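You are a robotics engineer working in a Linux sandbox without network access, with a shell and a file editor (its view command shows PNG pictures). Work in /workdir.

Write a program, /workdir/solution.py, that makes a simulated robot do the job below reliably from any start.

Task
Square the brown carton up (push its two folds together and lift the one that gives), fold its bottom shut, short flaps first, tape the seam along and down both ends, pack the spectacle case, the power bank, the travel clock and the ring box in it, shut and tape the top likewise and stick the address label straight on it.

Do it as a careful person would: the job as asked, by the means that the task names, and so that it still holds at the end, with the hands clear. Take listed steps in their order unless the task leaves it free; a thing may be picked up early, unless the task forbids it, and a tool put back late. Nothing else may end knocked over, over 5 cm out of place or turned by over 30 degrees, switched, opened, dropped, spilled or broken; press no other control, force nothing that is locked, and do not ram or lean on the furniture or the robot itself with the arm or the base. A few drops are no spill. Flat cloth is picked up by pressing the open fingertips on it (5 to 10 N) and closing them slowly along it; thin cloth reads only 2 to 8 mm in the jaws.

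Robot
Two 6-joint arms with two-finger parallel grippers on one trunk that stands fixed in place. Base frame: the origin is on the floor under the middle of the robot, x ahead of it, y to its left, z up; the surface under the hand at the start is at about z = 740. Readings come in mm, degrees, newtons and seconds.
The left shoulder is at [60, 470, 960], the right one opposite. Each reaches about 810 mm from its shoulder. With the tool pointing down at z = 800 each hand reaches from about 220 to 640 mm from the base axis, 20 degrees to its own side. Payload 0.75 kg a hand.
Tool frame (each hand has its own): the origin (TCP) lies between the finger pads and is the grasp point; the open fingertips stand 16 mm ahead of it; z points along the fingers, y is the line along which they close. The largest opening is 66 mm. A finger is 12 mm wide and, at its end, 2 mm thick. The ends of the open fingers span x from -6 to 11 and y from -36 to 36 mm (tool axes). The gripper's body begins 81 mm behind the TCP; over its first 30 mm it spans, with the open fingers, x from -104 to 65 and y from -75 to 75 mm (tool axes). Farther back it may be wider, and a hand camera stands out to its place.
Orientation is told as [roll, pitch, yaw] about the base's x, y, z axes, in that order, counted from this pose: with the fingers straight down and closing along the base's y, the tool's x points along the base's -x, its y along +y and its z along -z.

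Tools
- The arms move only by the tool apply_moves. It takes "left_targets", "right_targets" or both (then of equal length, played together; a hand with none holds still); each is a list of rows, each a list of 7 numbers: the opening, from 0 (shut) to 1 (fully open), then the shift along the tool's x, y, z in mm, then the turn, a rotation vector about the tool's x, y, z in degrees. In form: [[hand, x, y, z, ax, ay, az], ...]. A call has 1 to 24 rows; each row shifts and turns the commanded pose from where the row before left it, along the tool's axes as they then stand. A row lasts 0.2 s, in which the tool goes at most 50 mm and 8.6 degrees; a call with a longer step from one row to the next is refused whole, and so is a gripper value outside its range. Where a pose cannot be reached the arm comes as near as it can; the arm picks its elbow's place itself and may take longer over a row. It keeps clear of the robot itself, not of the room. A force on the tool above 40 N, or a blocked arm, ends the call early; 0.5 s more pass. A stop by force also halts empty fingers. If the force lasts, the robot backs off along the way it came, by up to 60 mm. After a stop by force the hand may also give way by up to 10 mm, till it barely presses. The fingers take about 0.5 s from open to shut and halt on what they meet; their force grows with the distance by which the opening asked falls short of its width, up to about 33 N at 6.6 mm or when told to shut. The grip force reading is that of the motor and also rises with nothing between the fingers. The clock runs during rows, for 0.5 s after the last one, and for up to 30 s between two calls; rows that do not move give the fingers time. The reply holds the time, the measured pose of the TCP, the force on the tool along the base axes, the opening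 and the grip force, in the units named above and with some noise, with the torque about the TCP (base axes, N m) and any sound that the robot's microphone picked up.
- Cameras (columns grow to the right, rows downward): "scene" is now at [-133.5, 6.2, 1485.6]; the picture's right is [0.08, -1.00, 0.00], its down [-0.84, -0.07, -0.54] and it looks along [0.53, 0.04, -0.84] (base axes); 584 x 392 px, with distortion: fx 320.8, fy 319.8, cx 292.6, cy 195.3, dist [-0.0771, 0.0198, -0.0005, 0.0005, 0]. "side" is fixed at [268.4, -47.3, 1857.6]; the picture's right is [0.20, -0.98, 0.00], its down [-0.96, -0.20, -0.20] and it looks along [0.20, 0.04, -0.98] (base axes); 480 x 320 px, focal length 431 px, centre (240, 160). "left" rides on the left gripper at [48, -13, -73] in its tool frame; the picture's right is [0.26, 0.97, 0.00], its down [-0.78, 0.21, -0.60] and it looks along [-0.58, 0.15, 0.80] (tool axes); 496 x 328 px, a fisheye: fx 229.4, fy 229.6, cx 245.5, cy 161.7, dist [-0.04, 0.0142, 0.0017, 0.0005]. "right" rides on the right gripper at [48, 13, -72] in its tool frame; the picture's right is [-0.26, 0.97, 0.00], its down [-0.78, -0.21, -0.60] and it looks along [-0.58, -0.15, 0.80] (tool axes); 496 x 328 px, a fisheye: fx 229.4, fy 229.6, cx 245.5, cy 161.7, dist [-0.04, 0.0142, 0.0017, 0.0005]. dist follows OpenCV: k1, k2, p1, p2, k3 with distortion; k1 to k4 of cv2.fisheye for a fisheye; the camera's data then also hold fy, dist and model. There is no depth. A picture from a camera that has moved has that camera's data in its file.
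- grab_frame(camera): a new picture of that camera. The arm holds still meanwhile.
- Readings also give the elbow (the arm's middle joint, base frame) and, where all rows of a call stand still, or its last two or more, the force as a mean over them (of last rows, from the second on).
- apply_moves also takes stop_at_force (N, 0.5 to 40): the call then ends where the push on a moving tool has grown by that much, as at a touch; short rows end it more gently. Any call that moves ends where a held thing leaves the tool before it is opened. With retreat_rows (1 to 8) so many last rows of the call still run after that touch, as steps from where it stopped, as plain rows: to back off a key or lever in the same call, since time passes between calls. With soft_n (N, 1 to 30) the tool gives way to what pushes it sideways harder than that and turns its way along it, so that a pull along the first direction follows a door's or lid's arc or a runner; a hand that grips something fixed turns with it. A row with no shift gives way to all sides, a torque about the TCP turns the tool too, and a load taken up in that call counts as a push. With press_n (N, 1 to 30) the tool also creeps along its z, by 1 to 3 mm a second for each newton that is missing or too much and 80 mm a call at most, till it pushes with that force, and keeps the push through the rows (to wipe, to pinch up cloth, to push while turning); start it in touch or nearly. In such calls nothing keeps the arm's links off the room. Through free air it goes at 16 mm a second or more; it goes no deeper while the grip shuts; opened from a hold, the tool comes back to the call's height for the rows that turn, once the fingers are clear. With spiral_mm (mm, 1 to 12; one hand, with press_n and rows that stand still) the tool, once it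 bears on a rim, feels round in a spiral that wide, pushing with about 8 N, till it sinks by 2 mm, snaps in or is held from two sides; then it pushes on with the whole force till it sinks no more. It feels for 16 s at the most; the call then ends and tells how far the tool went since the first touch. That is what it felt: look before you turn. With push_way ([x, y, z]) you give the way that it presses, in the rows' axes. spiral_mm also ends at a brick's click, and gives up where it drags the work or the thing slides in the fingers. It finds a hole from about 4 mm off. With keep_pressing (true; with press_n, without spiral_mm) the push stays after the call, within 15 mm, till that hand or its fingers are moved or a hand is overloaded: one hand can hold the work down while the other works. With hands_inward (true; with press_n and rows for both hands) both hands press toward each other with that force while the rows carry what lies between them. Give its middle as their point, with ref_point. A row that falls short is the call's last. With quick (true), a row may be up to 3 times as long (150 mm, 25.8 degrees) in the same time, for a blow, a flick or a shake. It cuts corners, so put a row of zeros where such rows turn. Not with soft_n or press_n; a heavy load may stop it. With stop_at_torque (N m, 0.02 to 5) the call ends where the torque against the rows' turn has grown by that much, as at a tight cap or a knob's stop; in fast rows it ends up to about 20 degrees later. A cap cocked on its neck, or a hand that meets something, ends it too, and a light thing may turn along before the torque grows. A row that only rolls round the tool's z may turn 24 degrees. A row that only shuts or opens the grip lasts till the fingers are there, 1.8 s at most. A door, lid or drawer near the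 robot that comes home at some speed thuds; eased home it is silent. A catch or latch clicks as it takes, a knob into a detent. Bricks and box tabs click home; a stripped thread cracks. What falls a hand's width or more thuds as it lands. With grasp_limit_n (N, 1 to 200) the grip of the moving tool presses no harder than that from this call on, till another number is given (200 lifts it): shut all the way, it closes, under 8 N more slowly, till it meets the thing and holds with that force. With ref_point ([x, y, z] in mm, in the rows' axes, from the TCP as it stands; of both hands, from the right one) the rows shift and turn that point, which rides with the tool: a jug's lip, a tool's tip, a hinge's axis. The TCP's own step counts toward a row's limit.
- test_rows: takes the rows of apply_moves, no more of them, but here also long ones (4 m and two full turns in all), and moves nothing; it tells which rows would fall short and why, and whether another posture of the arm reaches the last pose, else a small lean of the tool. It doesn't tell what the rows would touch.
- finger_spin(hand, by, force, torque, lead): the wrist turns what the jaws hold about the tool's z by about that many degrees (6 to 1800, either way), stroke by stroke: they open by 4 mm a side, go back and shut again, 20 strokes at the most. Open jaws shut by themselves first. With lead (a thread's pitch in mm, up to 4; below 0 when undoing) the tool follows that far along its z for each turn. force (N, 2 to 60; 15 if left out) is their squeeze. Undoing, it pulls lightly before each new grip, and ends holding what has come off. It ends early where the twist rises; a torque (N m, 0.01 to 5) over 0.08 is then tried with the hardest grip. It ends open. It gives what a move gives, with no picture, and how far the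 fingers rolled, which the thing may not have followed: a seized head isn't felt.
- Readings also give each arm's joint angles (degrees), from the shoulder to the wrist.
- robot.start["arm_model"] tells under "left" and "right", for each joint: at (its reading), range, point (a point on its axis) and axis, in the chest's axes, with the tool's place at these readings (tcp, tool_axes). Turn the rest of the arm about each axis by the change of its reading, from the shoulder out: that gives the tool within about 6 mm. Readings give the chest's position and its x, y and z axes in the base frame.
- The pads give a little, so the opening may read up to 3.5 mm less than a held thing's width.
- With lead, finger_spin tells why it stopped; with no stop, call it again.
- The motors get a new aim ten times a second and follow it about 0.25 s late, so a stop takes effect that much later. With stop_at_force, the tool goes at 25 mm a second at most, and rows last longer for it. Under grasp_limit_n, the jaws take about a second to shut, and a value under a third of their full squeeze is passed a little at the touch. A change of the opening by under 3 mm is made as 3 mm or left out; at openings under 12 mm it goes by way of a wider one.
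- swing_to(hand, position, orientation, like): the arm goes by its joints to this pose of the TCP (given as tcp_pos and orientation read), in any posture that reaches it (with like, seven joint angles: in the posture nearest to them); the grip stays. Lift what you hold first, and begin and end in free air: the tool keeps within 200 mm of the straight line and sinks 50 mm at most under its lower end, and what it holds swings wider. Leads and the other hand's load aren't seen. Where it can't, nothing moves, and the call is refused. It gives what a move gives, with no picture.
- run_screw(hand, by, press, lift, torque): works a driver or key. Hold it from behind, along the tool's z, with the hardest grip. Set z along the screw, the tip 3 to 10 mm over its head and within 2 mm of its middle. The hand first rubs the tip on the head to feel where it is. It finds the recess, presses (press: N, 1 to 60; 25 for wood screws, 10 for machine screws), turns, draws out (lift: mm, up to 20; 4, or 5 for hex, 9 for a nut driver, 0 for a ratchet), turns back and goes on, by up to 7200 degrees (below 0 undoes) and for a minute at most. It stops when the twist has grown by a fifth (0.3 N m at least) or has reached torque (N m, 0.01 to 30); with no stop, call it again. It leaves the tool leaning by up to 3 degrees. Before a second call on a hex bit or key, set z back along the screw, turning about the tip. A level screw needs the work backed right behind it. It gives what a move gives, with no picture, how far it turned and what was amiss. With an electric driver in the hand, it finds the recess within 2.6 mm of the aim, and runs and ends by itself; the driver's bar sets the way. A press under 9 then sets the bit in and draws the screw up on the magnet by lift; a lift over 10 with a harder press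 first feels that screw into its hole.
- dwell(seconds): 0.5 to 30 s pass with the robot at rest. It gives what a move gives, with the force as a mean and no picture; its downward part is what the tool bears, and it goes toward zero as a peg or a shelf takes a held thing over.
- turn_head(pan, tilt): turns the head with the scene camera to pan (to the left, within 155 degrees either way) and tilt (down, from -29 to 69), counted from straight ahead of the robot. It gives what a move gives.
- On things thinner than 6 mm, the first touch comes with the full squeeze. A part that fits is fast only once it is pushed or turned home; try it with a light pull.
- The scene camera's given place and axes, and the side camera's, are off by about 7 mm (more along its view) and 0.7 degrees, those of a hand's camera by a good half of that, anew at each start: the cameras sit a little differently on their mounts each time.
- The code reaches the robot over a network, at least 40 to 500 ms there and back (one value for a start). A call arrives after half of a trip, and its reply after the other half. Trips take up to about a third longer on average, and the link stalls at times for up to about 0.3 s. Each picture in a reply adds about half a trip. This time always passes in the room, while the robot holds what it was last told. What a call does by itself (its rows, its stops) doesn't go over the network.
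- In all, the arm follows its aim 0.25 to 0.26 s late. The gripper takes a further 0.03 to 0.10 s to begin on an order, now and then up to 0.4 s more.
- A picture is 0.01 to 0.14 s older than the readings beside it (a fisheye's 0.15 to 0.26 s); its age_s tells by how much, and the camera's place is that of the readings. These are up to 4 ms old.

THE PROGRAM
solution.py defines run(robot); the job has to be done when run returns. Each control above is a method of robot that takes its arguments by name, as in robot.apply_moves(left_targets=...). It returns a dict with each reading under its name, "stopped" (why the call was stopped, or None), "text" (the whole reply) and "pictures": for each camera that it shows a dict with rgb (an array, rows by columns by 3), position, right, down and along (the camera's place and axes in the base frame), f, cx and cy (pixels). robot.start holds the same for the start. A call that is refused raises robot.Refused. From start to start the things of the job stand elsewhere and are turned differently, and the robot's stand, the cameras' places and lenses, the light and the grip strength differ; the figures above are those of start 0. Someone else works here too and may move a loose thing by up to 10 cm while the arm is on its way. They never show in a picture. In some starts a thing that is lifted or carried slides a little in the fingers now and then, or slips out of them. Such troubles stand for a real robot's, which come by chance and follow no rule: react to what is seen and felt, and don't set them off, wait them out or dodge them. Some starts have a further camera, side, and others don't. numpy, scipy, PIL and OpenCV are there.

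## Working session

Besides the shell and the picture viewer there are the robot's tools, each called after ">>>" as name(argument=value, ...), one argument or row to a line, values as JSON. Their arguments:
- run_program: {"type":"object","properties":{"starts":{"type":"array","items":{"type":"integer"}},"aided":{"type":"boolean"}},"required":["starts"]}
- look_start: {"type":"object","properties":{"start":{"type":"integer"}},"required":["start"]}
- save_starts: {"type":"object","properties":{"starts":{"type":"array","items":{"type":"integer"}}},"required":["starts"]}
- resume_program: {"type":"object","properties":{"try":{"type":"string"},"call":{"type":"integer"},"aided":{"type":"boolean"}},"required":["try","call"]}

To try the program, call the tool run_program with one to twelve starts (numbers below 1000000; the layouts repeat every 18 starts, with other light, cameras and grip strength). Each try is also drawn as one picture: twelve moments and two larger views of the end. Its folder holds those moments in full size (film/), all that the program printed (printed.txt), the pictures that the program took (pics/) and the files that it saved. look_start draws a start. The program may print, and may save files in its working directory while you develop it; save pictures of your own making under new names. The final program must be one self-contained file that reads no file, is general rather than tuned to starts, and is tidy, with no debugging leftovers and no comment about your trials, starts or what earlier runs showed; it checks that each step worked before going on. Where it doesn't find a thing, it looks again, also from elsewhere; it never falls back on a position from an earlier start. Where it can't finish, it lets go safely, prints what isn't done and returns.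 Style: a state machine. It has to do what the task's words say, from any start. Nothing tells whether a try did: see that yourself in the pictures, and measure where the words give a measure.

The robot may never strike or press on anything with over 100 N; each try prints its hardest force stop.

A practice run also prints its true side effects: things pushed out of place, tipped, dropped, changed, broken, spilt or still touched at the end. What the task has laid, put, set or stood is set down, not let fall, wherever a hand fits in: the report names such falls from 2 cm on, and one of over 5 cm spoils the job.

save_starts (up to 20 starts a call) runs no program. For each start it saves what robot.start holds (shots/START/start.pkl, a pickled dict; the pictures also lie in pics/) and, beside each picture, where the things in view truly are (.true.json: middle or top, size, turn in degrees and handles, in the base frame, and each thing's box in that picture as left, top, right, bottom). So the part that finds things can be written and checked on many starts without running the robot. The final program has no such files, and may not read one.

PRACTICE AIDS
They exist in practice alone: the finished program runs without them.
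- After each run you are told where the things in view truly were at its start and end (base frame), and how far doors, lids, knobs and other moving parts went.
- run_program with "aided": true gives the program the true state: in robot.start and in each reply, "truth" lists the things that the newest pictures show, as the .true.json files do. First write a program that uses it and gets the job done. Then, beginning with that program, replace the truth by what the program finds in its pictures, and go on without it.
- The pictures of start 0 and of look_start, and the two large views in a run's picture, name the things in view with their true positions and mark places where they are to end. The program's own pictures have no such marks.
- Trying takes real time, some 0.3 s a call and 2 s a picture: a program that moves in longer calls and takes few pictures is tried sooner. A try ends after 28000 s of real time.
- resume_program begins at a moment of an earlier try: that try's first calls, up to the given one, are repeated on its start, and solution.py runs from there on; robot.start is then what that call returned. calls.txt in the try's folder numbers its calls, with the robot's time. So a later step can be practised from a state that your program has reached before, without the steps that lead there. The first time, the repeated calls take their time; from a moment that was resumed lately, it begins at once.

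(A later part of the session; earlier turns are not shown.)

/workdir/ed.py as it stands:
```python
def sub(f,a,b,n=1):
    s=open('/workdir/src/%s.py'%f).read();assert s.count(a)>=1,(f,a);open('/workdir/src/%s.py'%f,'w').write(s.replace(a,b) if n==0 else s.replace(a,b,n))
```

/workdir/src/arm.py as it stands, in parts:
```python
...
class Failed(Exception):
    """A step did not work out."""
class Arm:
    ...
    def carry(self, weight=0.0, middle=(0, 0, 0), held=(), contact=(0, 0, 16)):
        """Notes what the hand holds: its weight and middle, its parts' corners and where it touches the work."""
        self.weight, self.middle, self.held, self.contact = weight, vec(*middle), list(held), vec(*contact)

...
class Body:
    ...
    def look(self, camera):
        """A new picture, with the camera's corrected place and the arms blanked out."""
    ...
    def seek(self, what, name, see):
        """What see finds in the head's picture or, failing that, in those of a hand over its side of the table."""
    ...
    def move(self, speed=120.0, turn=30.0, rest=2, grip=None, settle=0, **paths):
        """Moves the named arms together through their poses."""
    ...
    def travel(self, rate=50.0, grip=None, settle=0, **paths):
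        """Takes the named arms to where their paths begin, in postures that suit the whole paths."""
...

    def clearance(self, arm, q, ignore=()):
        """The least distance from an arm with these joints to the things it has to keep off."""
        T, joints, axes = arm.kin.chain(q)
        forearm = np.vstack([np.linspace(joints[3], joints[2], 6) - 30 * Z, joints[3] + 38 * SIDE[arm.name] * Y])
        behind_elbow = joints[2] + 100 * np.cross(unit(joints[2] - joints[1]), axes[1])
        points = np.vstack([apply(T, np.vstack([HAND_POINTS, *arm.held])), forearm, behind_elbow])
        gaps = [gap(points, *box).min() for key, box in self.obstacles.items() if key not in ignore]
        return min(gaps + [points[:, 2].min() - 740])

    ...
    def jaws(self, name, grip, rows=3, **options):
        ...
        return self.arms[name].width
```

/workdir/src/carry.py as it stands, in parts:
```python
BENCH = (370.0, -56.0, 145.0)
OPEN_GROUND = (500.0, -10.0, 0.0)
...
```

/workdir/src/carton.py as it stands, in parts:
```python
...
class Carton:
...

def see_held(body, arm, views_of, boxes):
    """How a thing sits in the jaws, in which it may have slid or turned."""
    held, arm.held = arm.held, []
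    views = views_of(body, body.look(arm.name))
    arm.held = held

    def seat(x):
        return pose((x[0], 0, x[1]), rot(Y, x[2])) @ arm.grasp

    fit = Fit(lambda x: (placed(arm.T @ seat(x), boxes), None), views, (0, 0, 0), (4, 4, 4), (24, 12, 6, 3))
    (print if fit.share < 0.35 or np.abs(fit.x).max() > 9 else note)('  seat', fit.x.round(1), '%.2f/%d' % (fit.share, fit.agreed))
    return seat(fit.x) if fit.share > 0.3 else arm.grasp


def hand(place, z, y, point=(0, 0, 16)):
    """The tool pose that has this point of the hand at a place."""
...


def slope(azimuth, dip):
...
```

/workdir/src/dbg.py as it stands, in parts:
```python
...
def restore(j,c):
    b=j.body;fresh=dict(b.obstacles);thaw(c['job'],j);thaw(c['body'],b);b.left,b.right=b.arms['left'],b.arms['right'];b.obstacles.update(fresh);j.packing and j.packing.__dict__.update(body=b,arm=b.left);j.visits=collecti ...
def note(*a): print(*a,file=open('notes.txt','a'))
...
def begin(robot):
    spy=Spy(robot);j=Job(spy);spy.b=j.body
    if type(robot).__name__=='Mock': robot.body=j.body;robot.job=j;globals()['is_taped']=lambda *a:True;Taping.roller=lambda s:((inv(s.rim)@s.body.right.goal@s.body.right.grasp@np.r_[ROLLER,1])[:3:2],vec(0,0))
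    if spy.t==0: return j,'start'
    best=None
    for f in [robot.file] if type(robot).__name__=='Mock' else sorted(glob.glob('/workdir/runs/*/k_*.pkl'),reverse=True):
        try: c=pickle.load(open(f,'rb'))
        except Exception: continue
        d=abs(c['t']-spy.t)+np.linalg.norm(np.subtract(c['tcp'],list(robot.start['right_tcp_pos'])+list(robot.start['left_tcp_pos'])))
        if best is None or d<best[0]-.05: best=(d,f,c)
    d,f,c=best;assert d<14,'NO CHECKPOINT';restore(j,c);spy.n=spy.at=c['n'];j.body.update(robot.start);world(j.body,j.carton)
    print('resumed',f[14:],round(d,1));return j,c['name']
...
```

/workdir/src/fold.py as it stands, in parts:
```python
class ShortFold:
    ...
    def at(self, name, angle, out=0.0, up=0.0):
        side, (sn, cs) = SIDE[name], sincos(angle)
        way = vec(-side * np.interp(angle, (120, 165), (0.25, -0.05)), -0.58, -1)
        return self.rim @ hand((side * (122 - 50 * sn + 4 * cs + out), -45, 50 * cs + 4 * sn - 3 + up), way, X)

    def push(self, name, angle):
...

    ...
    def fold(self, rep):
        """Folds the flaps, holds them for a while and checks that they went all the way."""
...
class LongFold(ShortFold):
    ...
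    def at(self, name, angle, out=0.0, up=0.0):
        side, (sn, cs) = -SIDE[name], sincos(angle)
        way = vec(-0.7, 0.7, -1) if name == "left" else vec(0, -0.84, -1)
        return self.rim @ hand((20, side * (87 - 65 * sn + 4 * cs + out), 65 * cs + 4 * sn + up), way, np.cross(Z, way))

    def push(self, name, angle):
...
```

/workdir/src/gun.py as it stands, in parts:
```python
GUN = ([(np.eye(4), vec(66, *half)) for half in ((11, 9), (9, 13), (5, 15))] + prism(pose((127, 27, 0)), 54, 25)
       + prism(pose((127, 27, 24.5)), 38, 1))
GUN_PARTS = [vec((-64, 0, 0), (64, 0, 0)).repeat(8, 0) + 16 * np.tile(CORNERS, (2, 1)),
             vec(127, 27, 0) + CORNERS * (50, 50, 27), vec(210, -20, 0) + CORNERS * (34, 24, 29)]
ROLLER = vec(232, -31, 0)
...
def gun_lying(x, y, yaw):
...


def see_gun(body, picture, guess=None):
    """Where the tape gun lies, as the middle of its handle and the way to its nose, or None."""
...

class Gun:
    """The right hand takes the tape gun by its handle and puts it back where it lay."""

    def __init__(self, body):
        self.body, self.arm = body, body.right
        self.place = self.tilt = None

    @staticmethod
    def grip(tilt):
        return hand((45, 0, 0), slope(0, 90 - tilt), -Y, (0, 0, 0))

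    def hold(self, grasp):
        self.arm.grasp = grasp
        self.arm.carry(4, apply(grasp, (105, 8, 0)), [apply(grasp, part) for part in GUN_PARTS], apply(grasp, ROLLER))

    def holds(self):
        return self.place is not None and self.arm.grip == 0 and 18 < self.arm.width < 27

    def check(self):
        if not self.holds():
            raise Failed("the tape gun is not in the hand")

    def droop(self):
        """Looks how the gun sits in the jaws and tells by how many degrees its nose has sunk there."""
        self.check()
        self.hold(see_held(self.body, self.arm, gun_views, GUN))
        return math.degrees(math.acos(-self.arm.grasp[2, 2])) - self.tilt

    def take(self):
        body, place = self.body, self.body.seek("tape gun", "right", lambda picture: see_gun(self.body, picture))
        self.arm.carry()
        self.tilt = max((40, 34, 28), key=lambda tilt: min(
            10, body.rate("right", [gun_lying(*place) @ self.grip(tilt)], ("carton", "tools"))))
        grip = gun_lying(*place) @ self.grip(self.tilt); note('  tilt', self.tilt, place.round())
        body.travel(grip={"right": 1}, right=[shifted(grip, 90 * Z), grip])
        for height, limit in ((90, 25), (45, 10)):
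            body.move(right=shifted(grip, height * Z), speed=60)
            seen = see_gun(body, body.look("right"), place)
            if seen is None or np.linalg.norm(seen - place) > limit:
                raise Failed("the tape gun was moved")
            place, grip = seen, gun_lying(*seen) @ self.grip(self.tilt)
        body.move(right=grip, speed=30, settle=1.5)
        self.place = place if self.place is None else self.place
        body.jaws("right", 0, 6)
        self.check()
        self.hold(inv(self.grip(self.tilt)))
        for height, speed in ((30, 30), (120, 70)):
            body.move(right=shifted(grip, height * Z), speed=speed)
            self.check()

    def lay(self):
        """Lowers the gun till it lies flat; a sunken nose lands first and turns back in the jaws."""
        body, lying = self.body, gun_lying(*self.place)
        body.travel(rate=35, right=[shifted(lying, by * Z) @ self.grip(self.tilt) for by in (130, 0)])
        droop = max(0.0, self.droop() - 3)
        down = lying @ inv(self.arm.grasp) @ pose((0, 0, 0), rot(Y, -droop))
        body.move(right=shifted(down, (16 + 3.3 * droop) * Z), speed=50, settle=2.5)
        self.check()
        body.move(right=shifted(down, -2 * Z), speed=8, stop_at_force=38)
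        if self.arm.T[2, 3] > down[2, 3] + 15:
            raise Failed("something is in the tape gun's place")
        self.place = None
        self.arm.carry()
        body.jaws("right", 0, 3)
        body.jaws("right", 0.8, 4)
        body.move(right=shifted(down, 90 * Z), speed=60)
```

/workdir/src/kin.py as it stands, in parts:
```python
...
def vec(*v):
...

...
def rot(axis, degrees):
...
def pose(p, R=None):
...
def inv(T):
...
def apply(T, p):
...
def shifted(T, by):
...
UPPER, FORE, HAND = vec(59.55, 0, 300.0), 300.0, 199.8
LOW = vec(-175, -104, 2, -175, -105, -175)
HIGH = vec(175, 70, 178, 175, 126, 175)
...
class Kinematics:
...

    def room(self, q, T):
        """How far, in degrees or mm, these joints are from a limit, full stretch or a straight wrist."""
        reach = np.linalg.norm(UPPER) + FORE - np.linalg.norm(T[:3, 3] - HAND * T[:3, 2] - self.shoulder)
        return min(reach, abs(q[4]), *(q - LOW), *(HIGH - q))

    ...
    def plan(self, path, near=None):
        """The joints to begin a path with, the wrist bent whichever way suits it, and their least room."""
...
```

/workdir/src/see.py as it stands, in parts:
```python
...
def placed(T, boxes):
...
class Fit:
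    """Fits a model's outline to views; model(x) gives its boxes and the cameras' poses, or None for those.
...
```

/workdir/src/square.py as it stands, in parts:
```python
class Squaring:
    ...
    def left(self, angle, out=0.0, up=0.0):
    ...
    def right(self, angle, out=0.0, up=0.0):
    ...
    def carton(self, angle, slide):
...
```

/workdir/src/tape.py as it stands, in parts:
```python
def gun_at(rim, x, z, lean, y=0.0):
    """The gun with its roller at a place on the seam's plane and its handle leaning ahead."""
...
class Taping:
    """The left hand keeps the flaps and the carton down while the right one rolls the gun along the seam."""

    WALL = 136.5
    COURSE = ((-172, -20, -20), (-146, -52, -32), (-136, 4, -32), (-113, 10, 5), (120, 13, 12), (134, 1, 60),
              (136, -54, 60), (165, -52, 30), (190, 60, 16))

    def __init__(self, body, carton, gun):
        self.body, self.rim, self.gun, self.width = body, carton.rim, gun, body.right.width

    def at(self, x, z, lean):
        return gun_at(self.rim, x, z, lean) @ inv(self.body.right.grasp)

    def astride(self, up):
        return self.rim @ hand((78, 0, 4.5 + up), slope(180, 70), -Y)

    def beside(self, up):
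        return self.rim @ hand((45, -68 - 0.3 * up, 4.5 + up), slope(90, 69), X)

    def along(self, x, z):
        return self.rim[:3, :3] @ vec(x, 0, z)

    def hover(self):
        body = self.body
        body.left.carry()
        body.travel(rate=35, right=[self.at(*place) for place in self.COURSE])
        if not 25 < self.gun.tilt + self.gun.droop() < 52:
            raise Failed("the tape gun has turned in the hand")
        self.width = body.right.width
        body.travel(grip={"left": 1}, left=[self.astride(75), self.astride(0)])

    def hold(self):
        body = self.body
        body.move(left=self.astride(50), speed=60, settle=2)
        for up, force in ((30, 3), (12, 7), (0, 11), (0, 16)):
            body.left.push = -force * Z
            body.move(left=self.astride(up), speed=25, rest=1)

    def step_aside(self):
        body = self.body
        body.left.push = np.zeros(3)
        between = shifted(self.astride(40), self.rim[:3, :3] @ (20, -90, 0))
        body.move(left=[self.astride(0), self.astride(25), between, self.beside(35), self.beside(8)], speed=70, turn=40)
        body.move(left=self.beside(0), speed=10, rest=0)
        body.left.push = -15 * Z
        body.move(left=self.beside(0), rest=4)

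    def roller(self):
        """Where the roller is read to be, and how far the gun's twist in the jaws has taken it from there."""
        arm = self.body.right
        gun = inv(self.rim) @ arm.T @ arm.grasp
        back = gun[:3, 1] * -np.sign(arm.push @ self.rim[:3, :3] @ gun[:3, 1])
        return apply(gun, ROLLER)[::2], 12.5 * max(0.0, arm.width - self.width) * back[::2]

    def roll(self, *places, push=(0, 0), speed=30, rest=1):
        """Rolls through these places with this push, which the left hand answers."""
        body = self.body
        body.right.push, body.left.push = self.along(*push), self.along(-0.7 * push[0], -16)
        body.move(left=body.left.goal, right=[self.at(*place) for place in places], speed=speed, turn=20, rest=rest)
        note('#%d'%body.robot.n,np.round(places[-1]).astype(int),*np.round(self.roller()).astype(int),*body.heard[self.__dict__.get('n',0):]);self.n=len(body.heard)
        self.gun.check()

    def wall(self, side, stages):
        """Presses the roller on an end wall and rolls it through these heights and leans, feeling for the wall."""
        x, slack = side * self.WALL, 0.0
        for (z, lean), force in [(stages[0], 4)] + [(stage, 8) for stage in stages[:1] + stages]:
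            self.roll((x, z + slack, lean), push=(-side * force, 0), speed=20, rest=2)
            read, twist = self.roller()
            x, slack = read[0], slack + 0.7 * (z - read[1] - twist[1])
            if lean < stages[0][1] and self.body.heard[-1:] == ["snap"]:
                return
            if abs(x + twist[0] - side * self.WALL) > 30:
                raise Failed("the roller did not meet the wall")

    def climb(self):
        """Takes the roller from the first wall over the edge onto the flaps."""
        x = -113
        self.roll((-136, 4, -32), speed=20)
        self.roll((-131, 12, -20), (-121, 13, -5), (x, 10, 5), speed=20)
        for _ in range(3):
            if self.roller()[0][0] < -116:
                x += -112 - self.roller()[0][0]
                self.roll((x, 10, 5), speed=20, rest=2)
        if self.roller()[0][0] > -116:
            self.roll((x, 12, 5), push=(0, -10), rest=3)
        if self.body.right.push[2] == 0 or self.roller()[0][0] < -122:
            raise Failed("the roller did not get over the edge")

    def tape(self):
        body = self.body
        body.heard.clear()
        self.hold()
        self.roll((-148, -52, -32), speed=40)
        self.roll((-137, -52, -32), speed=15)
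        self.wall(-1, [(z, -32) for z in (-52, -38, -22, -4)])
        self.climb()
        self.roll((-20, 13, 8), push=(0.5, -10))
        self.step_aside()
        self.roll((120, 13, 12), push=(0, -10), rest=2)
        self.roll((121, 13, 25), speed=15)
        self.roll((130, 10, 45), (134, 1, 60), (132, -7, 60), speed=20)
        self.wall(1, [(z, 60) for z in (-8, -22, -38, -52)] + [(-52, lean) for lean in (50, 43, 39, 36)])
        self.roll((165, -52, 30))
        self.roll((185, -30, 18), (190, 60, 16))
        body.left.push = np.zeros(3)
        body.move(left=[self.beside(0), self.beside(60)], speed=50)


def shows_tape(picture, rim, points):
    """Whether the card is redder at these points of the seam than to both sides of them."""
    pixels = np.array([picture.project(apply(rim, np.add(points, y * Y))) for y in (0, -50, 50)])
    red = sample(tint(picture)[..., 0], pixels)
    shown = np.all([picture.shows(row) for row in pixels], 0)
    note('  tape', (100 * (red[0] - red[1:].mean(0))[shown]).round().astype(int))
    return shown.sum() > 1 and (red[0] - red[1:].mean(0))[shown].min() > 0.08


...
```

View /workdir/runs/095_start63/film.png

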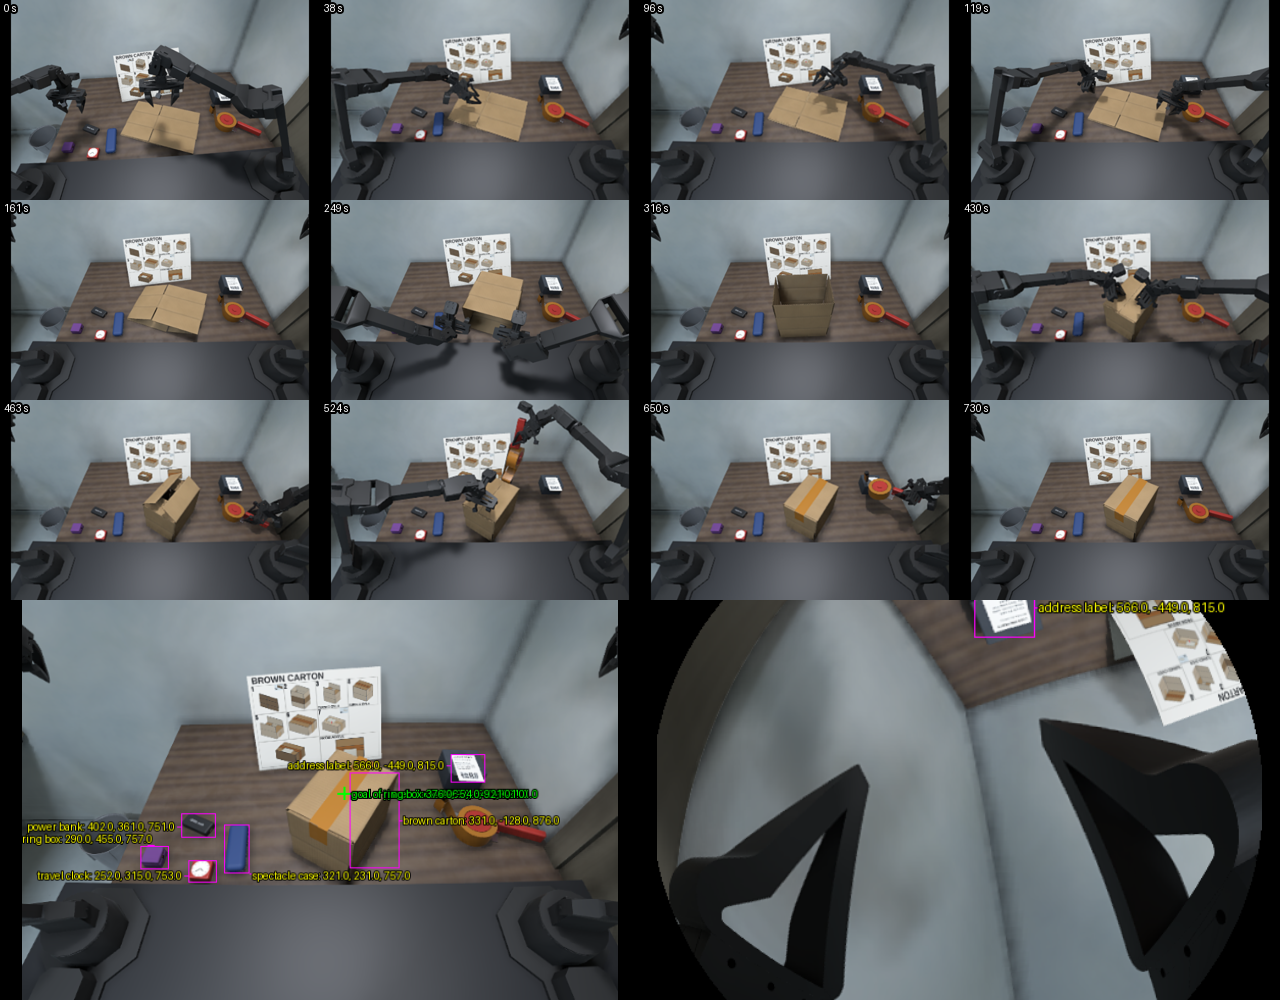

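```bash
cd /workdir; rm -rf src_bak3; cp -r src src_bak3
python3 - <<'E'
from ed import sub
import re
s=open('src/gun.py').read()
s=s[:s.index('class Gun:')]+'''class Gun:
    """The right hand takes the tape gun by its handle and puts it back where it lay."""

    TILT = 45

    def __init__(self, body):
        self.body, self.arm = body, body.right
        self.home, self.taken = None, False

    @staticmethod
    def grip(tilt):
        return hand((45, 0, 3), slope(0, 90 - tilt), -Y, (0, 0, 0))

    def hold(self, grasp):
        self.arm.grasp = grasp
        self.arm.carry(4, apply(grasp, (105, 8, 0)), [apply(grasp, part) for part in GUN_PARTS], apply(grasp, ROLLER))

    def holds(self):
        return self.taken and self.arm.grip == 0 and 18 < self.arm.width < 29

    def check(self):
        if not self.holds():
            raise Failed("the tape gun is not in the hand")

    def droop(self):
        """Looks how the gun sits in the jaws and tells by how many degrees its nose has sunk there."""
        self.check()
        self.hold(see_held(self.body, self.arm, gun_views, GUN, (self.arm.grasp, inv(self.grip(57)))))
        return math.degrees(math.acos(-self.arm.grasp[2, 2])) - self.TILT

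    def off_wall(self, T):
        """The shift that gives the hand at this pose some room from the wall behind it."""
        q = self.arm.kin.plan([T])[0]
        return max(0.0, 18 - self.body.clearance(self.arm, q, set(self.body.obstacles) - {"wall"}, 0)) * Y

    def grasp(self, place, tilt):
        """Shuts the jaws on the handle, looking on the way; tells where the gun lies."""
        body, grip = self.body, gun_lying(*place) @ self.grip(tilt)
        body.travel(grip={"right": 1}, right=[shifted(grip, 90 * Z), grip])
        for height, limit in ((90, 25), (45, 10)):
            body.move(right=shifted(grip, height * Z), speed=60)
            seen = see_gun(body, body.look("right"), place)
            if seen is None or np.linalg.norm(seen - place) > limit:
                raise Failed("the tape gun was moved")
            place, grip = seen, gun_lying(*seen) @ self.grip(tilt)
        body.move(right=grip, speed=30, settle=1.5)
        if not 18 < body.jaws("right", 0, 6) < 27:
            raise Failed("the hand missed the tape gun")
        return place

    def let_go(self):
        self.arm.carry()
        self.body.jaws("right", 0, 3)
        self.body.jaws("right", 0.8, 4)
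        self.taken = False
        self.body.move(right=shifted(self.arm.goal, 90 * Z), speed=60)

    def take(self):
        body, place = self.body, self.body.seek("tape gun", "right", lambda picture: see_gun(self.body, picture))
        self.arm.carry()
        shift = self.off_wall(gun_lying(*place) @ self.grip(self.TILT)); note('  gun off wall', shift[1].round(), place.round())
        if shift[1] > 8:
            place = self.grasp(place, 12) + shift
            body.move(right=shifted(self.arm.goal, shift), speed=20, settle=2)
            self.let_go()
        place = self.grasp(place, self.TILT)
        if self.home is None or np.linalg.norm(place - self.home) > 25:
            self.home = place
        self.taken, grip = True, self.arm.goal
        self.hold(inv(self.grip(self.TILT)))
        for height, speed in ((40, 25), (130, 70)):
            body.move(right=shifted(grip, height * Z), speed=speed)
            self.check()
        self.droop()

    def lay(self):
        """Lowers the gun till it lies flat; a sunken nose lands first and turns back in the jaws."""
        body, lying = self.body, gun_lying(*self.home)
        grip = lying @ self.grip(self.TILT)
        body.travel(rate=35, right=[shifted(grip, self.off_wall(grip) + by * Z) for by in (130, 0)])
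        droop = self.droop()
        droop *= droop > 3
        down = lying @ inv(self.arm.grasp) @ pose((0, 0, 0), rot(Y, -droop))
        down = shifted(down, self.off_wall(down))
        body.move(right=shifted(down, (20 + 3.4 * droop) * Z), speed=50, settle=2.5)
        self.check()
        body.move(right=shifted(down, -2 * Z), speed=8, stop_at_force=38)
        if self.arm.T[2, 3] > down[2, 3] + 15:
            raise Failed("something is in the tape gun's place")
        self.let_go()
'''
open('src/gun.py','w').write(s)
sub('src/arm.py','''    def clearance(self, arm, q, ignore=()):
        """The least distance from an arm with these joints to the things it has to keep off."""''','''    def clearance(self, arm, q, ignore=(), floor=740):
        """The least distance from an arm with these joints to the things it has to keep off."""''')
sub('src/arm.py','points[:, 2].min() - 740','points[:, 2].min() - floor')
sub('src/carton.py','''def see_held(body, arm, views_of, boxes):
    """How a thing sits in the jaws, in which it may have slid or turned."""''','''def see_held(body, arm, views_of, boxes, guesses):
    """How a thing sits in the jaws, in which it may have slid or turned away from one of the guesses."""''')
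sub('src/carton.py','''    def seat(x):
        return pose((x[0], 0, x[1]), rot(Y, x[2])) @ arm.grasp

    fit = Fit(lambda x: (placed(arm.T @ seat(x), boxes), None), views, (0, 0, 0), (4, 4, 4), (24, 12, 6, 3))
    (print if fit.share < 0.35 or np.abs(fit.x).max() > 9 else note)('  seat', fit.x.round(1), '%.2f/%d' % (fit.share, fit.agreed))
    return seat(fit.x) if fit.share > 0.3 else arm.grasp
''','''    def seat(x, guess):
        return pose((x[0], 0, x[1]), rot(Y, x[2])) @ guess

    fits = [(Fit(lambda x: (placed(arm.T @ seat(x, guess), boxes), None), views, (0, 0, 0), (4, 4, 4), (24, 12, 6, 3)),
             guess) for guess in guesses]
    fit, guess = max(fits, key=lambda found: found[0].share)
    (print if fit.share < 0.3 else note)('  seat', *[(f.x.round(1), '%.2f' % f.share) for f, _ in fits], 'tilt %.0f' % math.degrees(math.acos(-seat(fit.x, guess)[2, 2])), inv(seat(fit.x, guess))[:3, 3].round())
    return seat(fit.x, guess) if fit.share > 0.28 else arm.grasp
''')
sub('src/carry.py','BENCH = (370.0, -56.0, 145.0)','BENCH = (364.0, -100.0, 143.0)')
sub('src/fold.py','''        way = vec(-side * np.interp(angle, (120, 165), (0.25, -0.05)), -0.58, -1)
        return self.rim @ hand((side * (122 - 50 * sn + 4 * cs + out), -45, 50 * cs + 4 * sn - 3 + up), way, X)''','''        way = vec(-side * np.interp(angle, (120, 165), (0.25, -0.05)), side * 0.58, -1)
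        place = side * (122 - 50 * sn + 4 * cs + out), side * 45, 50 * cs + 4 * sn - 3 + up
        return self.rim @ hand(place, way, -side * X)''')
sub('src/fold.py','vec(0, -0.84, -1)','vec(0.4, -0.78, -1)')
s=open('src/tape.py').read()
a=s.index('    WALL = 136.5');b=s.index('def shows_tape')
s=s[:a]+'''    WALL = 136.5
    COURSE = ((-168, -30, -25), (-146, -52, -38), (-136, 4, -38), (-113, 20, 5), (120, 13, 12), (134, 1, 60),
              (136, -54, 60), (165, -52, 30), (170, 35, 12))

    def __init__(self, body, carton, gun):
        self.body, self.rim, self.gun, self.width = body, carton.rim, gun, body.right.width

    def at(self, x, z, lean):
        return gun_at(self.rim, x, z, lean) @ inv(self.body.right.grasp)

    def astride(self, up):
        return self.rim @ hand((78, 0, 4.5 + up), slope(180, 70), -Y)

    def beside(self, up):
        return self.rim @ hand((52, -68 - 0.3 * up, 4.5 + up), slope(100, 67), slope(10, 0))

    def along(self, x, z):
        return self.rim[:3, :3] @ vec(x, 0, z)

    def lean(self, side, leans):
        """The first of these leans at an end wall that leaves the arm some reach."""
        for lean in leans:
            if self.body.right.kin.reach(self.at(side * self.WALL, 0, lean)) > 14:
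                break
        return lean

    def hover(self):
        body = self.body
        body.left.carry()
        body.travel(rate=35, right=[self.at(*place) for place in self.COURSE])
        if not -20 < self.gun.droop() < 20:
            raise Failed("the tape gun has turned in the hand")
        self.width = body.right.width
        body.travel(grip={"left": 1}, left=[self.astride(75), self.astride(0)])

    def hold(self):
        body = self.body
        body.move(left=self.astride(50), speed=60, settle=2)
        for up, force in ((30, 3), (12, 7), (0, 11), (0, 16)):
            body.left.push = -force * Z
            body.move(left=self.astride(up), speed=25, rest=1)

    def step_aside(self):
        body = self.body
        body.left.push = np.zeros(3)
        between = shifted(self.astride(40), self.rim[:3, :3] @ (20, -90, 0))
        body.move(left=[self.astride(0), self.astride(25), between, self.beside(35), self.beside(8)], speed=70, turn=40)
        body.move(left=self.beside(0), speed=10, rest=0)
        body.left.push = -15 * Z
        body.move(left=self.beside(0), rest=4)

    def pried(self):
        """By how much the gun, twisting under a push on its roller, has pried the jaws apart."""
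        return max(0.0, self.body.right.width - self.width)

    def roller(self, side=-1):
        """Where the roller is read to be, and how far the gun's twist has taken it from there to one side."""
        arm = self.body.right
        gun = inv(self.rim) @ arm.T @ arm.grasp
        return apply(gun, ROLLER)[::2], 12.5 * self.pried() * side * np.sign(gun[0, 1]) * gun[:3:2, 1]

    def roll(self, *places, push=(0, 0), speed=30, rest=1):
        """Rolls through these places with this push, which the left hand answers."""
        body = self.body
        body.right.push, body.left.push = self.along(*push), self.along(-0.7 * push[0], -16)
        body.move(left=body.left.goal, right=[self.at(*place) for place in places], speed=speed, turn=20, rest=rest)
        note('#%d'%body.robot.n,np.round(places[-1]).astype(int),np.round(self.roller()[0]).astype(int),'%.1f'%self.pried(),*body.heard[self.__dict__.get('n',0):]);self.n=len(body.heard)
        self.gun.check()

    def wall(self, side, stages):
        """Presses the roller on an end wall and rolls it through these heights and leans, feeling for the wall."""
        x, slack = side * self.WALL, 0.0
        for (z, lean), force in [(stages[0], 4)] + [(stage, 8) for stage in stages[:1] + stages]:
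            self.roll((x, z + slack, lean), push=(-side * force, 0), speed=20, rest=2)
            read, twist = self.roller(side)
            x, slack = read[0] + side * 12 * max(0.0, self.pried() - 1.5), slack + 0.7 * (z - read[1] - twist[1])
            if lean < stages[0][1] and self.body.heard[-1:] == ["snap"]:
                return
            if abs(read[0] + twist[0] - side * self.WALL) > 30:
                raise Failed("the roller did not meet the wall")

    def climb(self, lean):
        """Takes the roller from the first wall over the edge and presses it on the flaps."""
        x, z = -113, 20
        self.roll((-137, 5, lean), speed=20)
        self.roll((-135, 16, -24), (-125, z, -8), (x, z, 5), speed=20)
        for _ in range(3):
            behind = -113 - sum(self.roller())[0]
            if behind < 4:
                self.roll((x, 13, 5), push=(0, -10), speed=15, rest=3)
                return
            x, z = x + min(behind, 12), z + 5 * (self.pried() > 0.8)
            self.roll((x, z, 5), speed=20, rest=2)
        raise Failed("the roller did not get over the edge")

    def tape(self):
        body = self.body
        body.heard.clear()
        first, last = self.lean(-1, (-40, -37, -34, -31)), self.lean(1, (62, 59, 56))
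        self.hold()
        self.roll((-148, -52, first), speed=40)
        self.roll((-137, -52, first), speed=15)
        self.wall(-1, [(z, first) for z in (-52, -38, -22, -4)])
        self.climb(first)
        self.roll((-20, 13, 8), push=(0.5, -10))
        self.step_aside()
        self.roll((120, 13, 12), push=(0, -10), rest=2)
        self.roll((121, 13, 25), speed=15)
        self.roll((130, 10, 45), (134, 1, last), (132, -7, last), speed=20)
        self.wall(1, [(z, last) for z in (-8, -22, -38, -52)] + [(-52, lean) for lean in (50, 43, 39, 36)])
        self.roll((165, -52, 30))
        self.roll((180, -30, 16), (175, 40, 10))
        body.left.push = np.zeros(3)
        body.move(left=[self.beside(0), self.beside(45)], speed=50)


'''+s[b:]
open('src/tape.py','w').write(s)
sub('src/kin.py','''    def room(self, q, T):
        """How far, in degrees or mm, these joints are from a limit, full stretch or a straight wrist."""
        reach = np.linalg.norm(UPPER) + FORE - np.linalg.norm(T[:3, 3] - HAND * T[:3, 2] - self.shoulder)
        return min(reach, abs(q[4]), *(q - LOW), *(HIGH - q))''','''    def reach(self, T):
        """By how many mm the arm is short of full stretch at this pose."""
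        return np.linalg.norm(UPPER) + FORE - np.linalg.norm(T[:3, 3] - HAND * T[:3, 2] - self.shoulder)

    def room(self, q, T):
        """How far, in degrees or mm, these joints are from a limit, full stretch or a straight wrist."""
        return min(self.reach(T), abs(q[4]), *(q - LOW), *(HIGH - q))''')
sub('src/dbg.py','Taping.roller=lambda s:','Taping.roller=lambda s,side=0:')
sub('src/dbg.py',"j.gun=j.gun if type(j.gun) is Gun else Gun(b);","j.gun=j.gun if type(j.gun) is Gun and hasattr(j.gun,'home') else Gun(b);")
E
grep -n "see_held" src/*.py | grep -v "^src/e"; cat src/goods.py; cat mock.py
```

```text
src/carton.py:49:def see_held(body, arm, views_of, boxes):
src/goods.py:116:        self.hold(inv(see_held(self.body, self.arm, self.good.views, self.good.boxes)))
src/gun.py:57:        self.hold(see_held(self.body, self.arm, gun_views, GUN, (self.arm.grasp, inv(self.grip(57)))))
class Good:
    """A thing to pack: its shape, the colour that tells it, how it is held and its slot in the carton."""

    def __init__(self, name, half, radius, weight, colour, hold, slot):
        self.name, self.half, self.weight, self.colour = name, vec(*half), weight, colour
        self.boxes = [(np.eye(4), self.half - 0.55 * radius * (1 - axis)) for axis in np.eye(3)]
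        self.turns = range(0, 360, 90 if half[0] == half[1] else 180)
        along, height, tilt, flip = hold
        self.grip = hand((along, 0, height), slope(0, 90 - tilt), flip * Y, (0, 0, 0))
        self.slot = pose((slot[0], 0, slot[1] + half[2] - 52.5), rot(Z, slot[2]))

    def views(self, body, picture):
        return [(picture, self.colour(*against_card(body, picture)))]

    def lying(self, x, y, yaw):
        return pose((x, y, TABLE + self.half[2]), rot(Z, yaw))


def blue(red, yellow, light):
    return ramp(-yellow, 0.38, 0.55) * ramp(-red, 0.1, 0.25)


def black(red, yellow, light):
    return ramp(-red - yellow, 0.32, 0.44) * ramp(yellow, -0.62, -0.5) * ramp(-light, -0.1, 0.2)


def red_and_white(red, yellow, light):
    frame, dial = ramp(red, 0.15, 0.35) * ramp(yellow, -0.62, -0.5), ramp(light, 0.1, 0.3) * ramp(-yellow, 0.1, 0.2)
    patches = cv2.findContours((frame > 0.5).astype(np.uint8), cv2.RETR_EXTERNAL, cv2.CHAIN_APPROX_SIMPLE)[0]
    inside = cv2.drawContours(np.zeros_like(frame), [cv2.convexHull(patch) for patch in patches], -1, 1, -1)
    return np.max([frame, dial, cv2.erode(inside, np.ones((3, 3)))], 0)


def purple(red, yellow, light):
    return ramp(-yellow, 0.42, 0.65) * ramp(red, -0.1, 0.05)


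GOODS = (Good("spectacle case", (72.5, 27, 17), 15, 0.8, blue, (24, 10, 25, 1), (11, 4, 90)),
         Good("power bank", (46, 22, 11), 5, 1.2, black, (-10, 11, 25, -1), (-67, 8, 180)),
         Good("travel clock", (27.5, 27.5, 13), 5, 0.6, red_and_white, (-8, 10, 12, -1), (72, 8, 0)),
         Good("ring box", (25, 25, 17), 4, 0.4, purple, (0, 10, 15, 1), (8, 38, 180)))
ON_TABLE = (np.abs(PLAN - (470, 330)) < (260, 310)).all(2)


def see_good(body, good, picture, near=None):
    """Where a thing lies on the table, as x, y and yaw; None if the picture does not show it."""
    views = good.views(body, picture)
    allowed = ON_TABLE if near is None else np.linalg.norm(PLAN - near[:2], axis=2) < 125
    *start, contrast = locate(views[0], good.boxes[:1], TABLE + 1.5 * good.half[2], range(0, good.turns[1], 10), allowed)
    reaches = (4, 3, 3) if picture.camera == "scene" else (16, 8, 4, 3)
    fit = Fit(lambda x: (placed(good.lying(*x), good.boxes), None), views, start, (6, 6, 12), reaches)
    (print if contrast < 0.45 or fit.share < 0.25 else note)('  %s' % good.name[:5], picture.camera, fit.x.round(1), '%.2f %.2f/%d' % (contrast, fit.share, fit.agreed))
    if near is not None:
        fit.x[2] = near[2] + wrap(fit.x[2] - near[2], good.turns[1])
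    return fit.x if contrast > 0.3 else None


class Packing:
    """The left hand takes one thing from the table and sets it down in its slot."""

    def __init__(self, body, good):
        self.body, self.good, self.arm = body, good, body.left
        self.grip, self.place = good.grip, None

    def over(self, place, back=0.0):
        return self.good.lying(*place) @ self.good.grip @ pose((max(0.0, 0.7 * back - 20), 0, -back))

    def way_down(self, carton):
        """The hand's poses from above the flaps down to the slot."""
        slot = carton.frame @ self.good.slot
        inward = -9 * np.sign(self.good.slot[0, 3]) * (abs(self.good.slot[0, 3]) > 30) * carton.frame[:3, 0]
        top = slot[:3, 3] + inward + (carton.middle[2] + 162 + self.good.half[2] - slot[2, 3]) * Z
        lean = rot(np.cross(Z, self.arm.kin.shoulder - top), 12)
        below = [shifted(slot, by) for by in (inward + 115 * Z, 45 * Z, 12 * Z, -2 * Z)]
        return [T @ self.grip for T in [pose(top, lean @ slot[:3, :3])] + below]

    def rating(self, place, way_down):
        path = [self.over(place, 100), self.over(place, 12)]
        onward = self.arm.kin.plan(path + way_down)[1]
        return min(self.body.rate("left", path, ("goods", self.good.name)), 20) + np.clip(onward, -5, 5)

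    def hold(self, grip):
        self.grip, self.arm.grasp = grip, inv(grip)
        self.arm.carry(self.good.weight, inv(grip)[:3, 3], [apply(inv(grip), self.good.half * CORNERS)])

    def holds(self):
        return self.arm.grip == 0 and abs(self.arm.width - 2 * self.good.half[1]) < 6

    def check(self):
        if not self.holds():
            raise Failed("the %s is not in the hand" % self.good.name)

    def take(self, place, carton):
        body, good, way_down = self.body, self.good, self.way_down(carton)
        place = max((place + (0, 0, turn) for turn in good.turns), key=lambda p: self.rating(p, way_down))
        self.arm.carry()
        body.travel(grip={"left": 1}, left=[self.over(place, 100), self.over(place)])
        for back, limit in ((100, 30), (50, 12)):
            body.move(left=self.over(place, back), speed=60)
            seen = see_good(body, good, body.look("left"), place)
            if seen is None or np.linalg.norm(seen - place) > limit:
                raise Failed("the %s was moved" % good.name)
            self.place = place = seen
        body.move(left=self.over(place, 28), speed=40, settle=1.2)
        body.move(left=self.over(place, 10), speed=25, rest=0)
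        body.move(left=self.over(place), speed=8)
        body.jaws("left", 0, 5)
        self.hold(good.grip)
        for rise, speed in ((0, 25), (22, 25), (72, 50)):
            body.move(left=shifted(self.over(place), rise * Z), speed=speed, rest=3)
            self.check()

    def hover(self, carton):
        self.body.travel(rate=40, left=self.way_down(carton))
        self.check()
        self.hold(inv(see_held(self.body, self.arm, self.good.views, self.good.boxes)))

    def let_go(self):
        self.arm.carry()
        self.body.jaws("left", min(1.0, (2 * self.good.half[1] + 10) / OPENING), 4)

    def put_back(self):
        down = self.good.lying(*self.place) @ self.grip
        self.body.travel(rate=40, left=[shifted(down, 70 * Z), down])
        self.body.move(left=shifted(down, 14 * Z), speed=40)
        self.body.move(left=down, speed=8)
        self.let_go()

    def set_down(self, carton):
        body, (top, *way, down) = self.body, self.way_down(carton)
        body.move(left=top, speed=40, settle=2)
        for T in way:
            body.move(left=T, speed=45, settle=2 * (T is not way[-1]))
            if np.linalg.norm(self.arm.lag()) > 9:
                body.move(left=top, speed=45)
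                raise Failed("the %s did not go down freely" % self.good.name)
        body.move(left=down, speed=8)
        held = self.holds()
        self.let_go()
        body.move(left=way[::-1] + [top], speed=60)
        if not held:
            raise Failed("the %s slipped out of the hand" % self.good.name)
"""Kinematic stand-in for the robot: python3 mock.py [start]  (runs solution.py, flat-shaded pictures of robot.world)"""
import sys,pickle,numpy as np
G={};exec(compile(open('/workdir/solution.py').read(),'solution.py','exec'),G);globals().update({k:v for k,v in G.items() if not k.startswith('__')})
class Mock:
    class Refused(Exception): pass
    mock=True
    def __init__(s,n):
        s.start=pickle.load(open(f'/workdir/shots/{n}/start.pkl','rb'));s.t=0;s.calls=0
        import json;s.start['truth']=json.load(open(f'/workdir/shots/{n}/pics/000_scene.true.json'))
        if isinstance(s.start['truth'],dict): s.start['truth']=[v for v in s.start['truth'].values() if isinstance(v,list)][0]
        s.K={n:Kinematics(n) for n in SIDE};s.q={n:np.delete(s.start[n+'_joint angles'],2) for n in SIDE};s.cmd={n:s.K[n].fk(s.q[n]) for n in SIDE};s.qc=dict(s.q);s.w={n:66. for n in SIDE}
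        s.M={n:inv(s.cmd[n])@Picture(s.start['pictures'][n]).T for n in SIDE};s.scene=Picture(s.start['pictures']['scene']).T
        s.world=placed(lying(*true_flat(s.start['truth']),2),carton_plates(2));s.least={}
    def resume(s,f):
        c=s.ck=pickle.load(open(f,'rb'));s.t=c['t'];s.file=f;c['arms']=c['body']['arms']
        for n in SIDE: a=c['arms'][n];s.q[n]=a['angles'].copy();s.qc[n]=s.q[n].copy();s.cmd[n]=a['command'].copy();s.w[n]=a['width']
        s.turn_head(0,50);s.start.update(s.reply()|{'pictures':s.start['pictures']})
    def others(s):
        if not hasattr(s,'things'):
            s.things={};t={x['name']:x for x in s.start['truth']};g=t.get('red tape gun',dict(handles=[(400,-480,769)],yaw=50));s.gun=pose(g['handles'][0],rot(Z,g['yaw']))
            for g,col in zip(GOODS,((30,45,110),(32,32,34),(170,40,40),(80,35,110))):
                if g.name in t: s.things[g.name]=(placed(g.lying(*t[g.name]['centre'][:2],t[g.name]['yaw']),g.boxes),col)
        j=s.job;l=[x for x in s.start['truth'] if 'address' in x['name']] or [dict(centre=(650,-400),yaw=-110)];F=label_lying(*l[0]['centre'][:2],l[0]['yaw']+90)
        if j.labelling and s.body.right.grip==0 and s.body.right.T[0,3]>450: s.peeled=True
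        s.things['label']=(placed(j.labelling.spot if hasattr(s,'peeled') else F,LABEL),(250,250,250))
        G=s.body.right.T@s.body.right.grasp if s.body.right.weight>3 else s.gun
        return s.things|dict(handle=(placed(G,GUN[:3]),(170,60,52)),roll=(placed(G,GUN[3:11]),(170,105,40)),hub=(placed(G,GUN[11:]),(170,60,52)))
    def between(s,n):
        p=s.cmd[n][:3,3]
        if n=='right' and hasattr(s,'gun') and (s.body.right.weight>3 or np.linalg.norm(p-apply(s.gun,(45,0,0)))<25): return 21.3
        j=getattr(s,'job',None)
        if n=='left' and j and j.packing and j.unpacked and j.packing.good is j.unpacked[0]: return 2*j.packing.good.half[1]
        return 2.5
    def reply(s):
        r=dict(t=s.t,stopped=None,text='',pictures={});s.calls+=1
        for n in SIDE:
            T=s.K[n].fk(s.q[n]);r.update({n+'_tcp_pos':T[:3,3].tolist(),n+'_orientation':to_rpy(T[:3,:3]),n+'_joint angles':np.insert(s.q[n],2,0),n+'_width':s.w[n],n+'_contact_force':[0,0,0],n+'_grip_force':0})
        return r
    def goto(s,n,near):
        q=s.K[n].ik(s.cmd[n],near)[0];a=getattr(s,'body',None) and s.body.arms[n];tau=s.K[n].effort(q,[(a.contact,a.load),(a.middle,a.weight*Z)] if a else []);band=PLAY+RUB*abs(tau);rest=q-GIVE*tau;s.qc[n]=q;s.q[n]=np.clip(s.q[n],rest-band,rest+band)
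    def apply_moves(s,**a):
        for n in SIDE:
            rows=a.get(n+'_targets',[]);assert len(rows)<=24
            for r in rows:
                assert 0<=r[0]<=1 and np.linalg.norm(r[1:4])<=50 and np.linalg.norm(r[4:])<=8.6
                s.cmd[n]=s.cmd[n]@pose(r[1:4],from_rotvec(r[4:]));s.goto(n,s.qc[n]);s.w[n]=max(66*r[0],s.between(n))
        s.t+=.2*max(len(a.get(n+'_targets',[])) for n in SIDE)+.5;return s.reply()
    def swing_to(s,hand,position,orientation,like):
        s.cmd[hand]=pose(position,from_rpy(orientation));s.goto(hand,np.delete(like,2));s.t+=3;return s.reply()
    def dwell(s,seconds): assert .5<=seconds<=30;s.t+=seconds;return s.reply()
    def turn_head(s,pan,tilt):
        s.scene=pose((-125,0,1490),rot(Z,pan)@rot(Y,tilt)@np.column_stack([-Y,-Z,X]));return s.reply()
    def grab_frame(s,camera):
        d=dict(s.start['pictures'][camera]);T=s.scene if camera=='scene' else s.K[camera].fk(s.q[camera])@s.M[camera]
        d.update(position=T[:3,3],right=T[:3,0],down=T[:3,1],along=T[:3,2]);P=Picture(d)
        if hasattr(s,'ck'):
            if camera=='scene': T=T@s.ck['body']['head']
            else: a=s.ck['arms'][camera];T=s.K[camera].fk(s.q[camera]+a['offset'])@s.M[camera]@a['mount']
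            P.T=T
        v,u=np.indices(P.clear.shape);hit=np.isfinite(depth(s.world,T[:3,3],P.rays(np.c_[u.ravel(),v.ravel()]))).reshape(u.shape)
        im=np.where(hit[...,None],(160,130,85),(85,66,56)).astype(float)
        if hasattr(s,'ck'): im[...,2]*=np.exp(np.log(136/91)-np.ravel(s.ck['body']['card'][camera])[:2][-1])
        far=depth(s.world,T[:3,3],P.rays(np.c_[u.ravel(),v.ravel()]))
        for boxes,col in getattr(s,'others',dict)().values():
            d2=depth(boxes,T[:3,3],P.rays(np.c_[u.ravel(),v.ravel()]));im[(d2<far).reshape(u.shape)]=col;far=np.minimum(far,d2)
        im=im.astype('uint8')
        if camera in SIDE:
            for sd in(-1,1): hide(P,apply(s.K[camera].fk(s.q[camera]),finger_points(s.w[camera]-3,sd)-Z),0)
            im[P.clear==0]=25
        d['rgb']=cv2.GaussianBlur(im,(0,0),.8);s.calls+=1
        return dict(pictures={camera:d},text='')
if __name__=='__main__':
    import os;os.makedirs('/tmp/mk',exist_ok=True);os.chdir('/tmp/mk')
    import glob
    m=Mock(int(sys.argv[1].split('start')[-1])%18)
    if sys.argv[2:]: m.resume(glob.glob('/workdir/runs/%s*/k_*_%s.pkl'%(sys.argv[1],sys.argv[2]))[0])
    G['run'](m);print('mock done t=%.0f calls=%d'%(m.t,m.calls))Traceback (most recent call last):
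  File "<stdin>", line 96, in <module>
  File "/workdir/ed.py", line 2, in sub
    s=open('/workdir/src/%s.py'%f).read();assert s.count(a)>=1,(f,a);open('/workdir/src/%s.py'%f,'w').write(s.replace(a,b) if n==0 else s.replace(a,b,n))
      ~~~~^^^^^^^^^^^^^^^^^^^^^^^^
FileNotFoundError: [Errno 2] No such file or directory: '/workdir/src/src/arm.py.py'
```

```bash
cd /workdir; d=$(ls -td /tmp/bash_jobs.$UID/* | sed -n 2p); ls $d; cat ed.py
```

```text
__pycache__
a1.py
a2.py
a3.py
a4.py
a5.py
an1.py
an2.py
an3.py
an4.py
an5.py
an6.py
an7.py
b.sh
chk.py
design.py
dev.py
ed.py
g1.py
k1.py
k2.py
last.sh
layouts.py
lg.py
lg2.py
lg3.py
mk.sh
mock.py
mocks.sh
mont.py
parts.txt
pics
rot.py
runs
shots
solution.py
src
src_bak1
src_bak2
src_bak3
src_old
start0
t1.py
t2.py
tab.py
tl.sh
v
vis.py
zoom.py
def sub(f,a,b,n=1):
    s=open('/workdir/src/%s.py'%f).read();assert s.count(a)>=1,(f,a);open('/workdir/src/%s.py'%f,'w').write(s.replace(a,b) if n==0 else s.replace(a,b,n))
```

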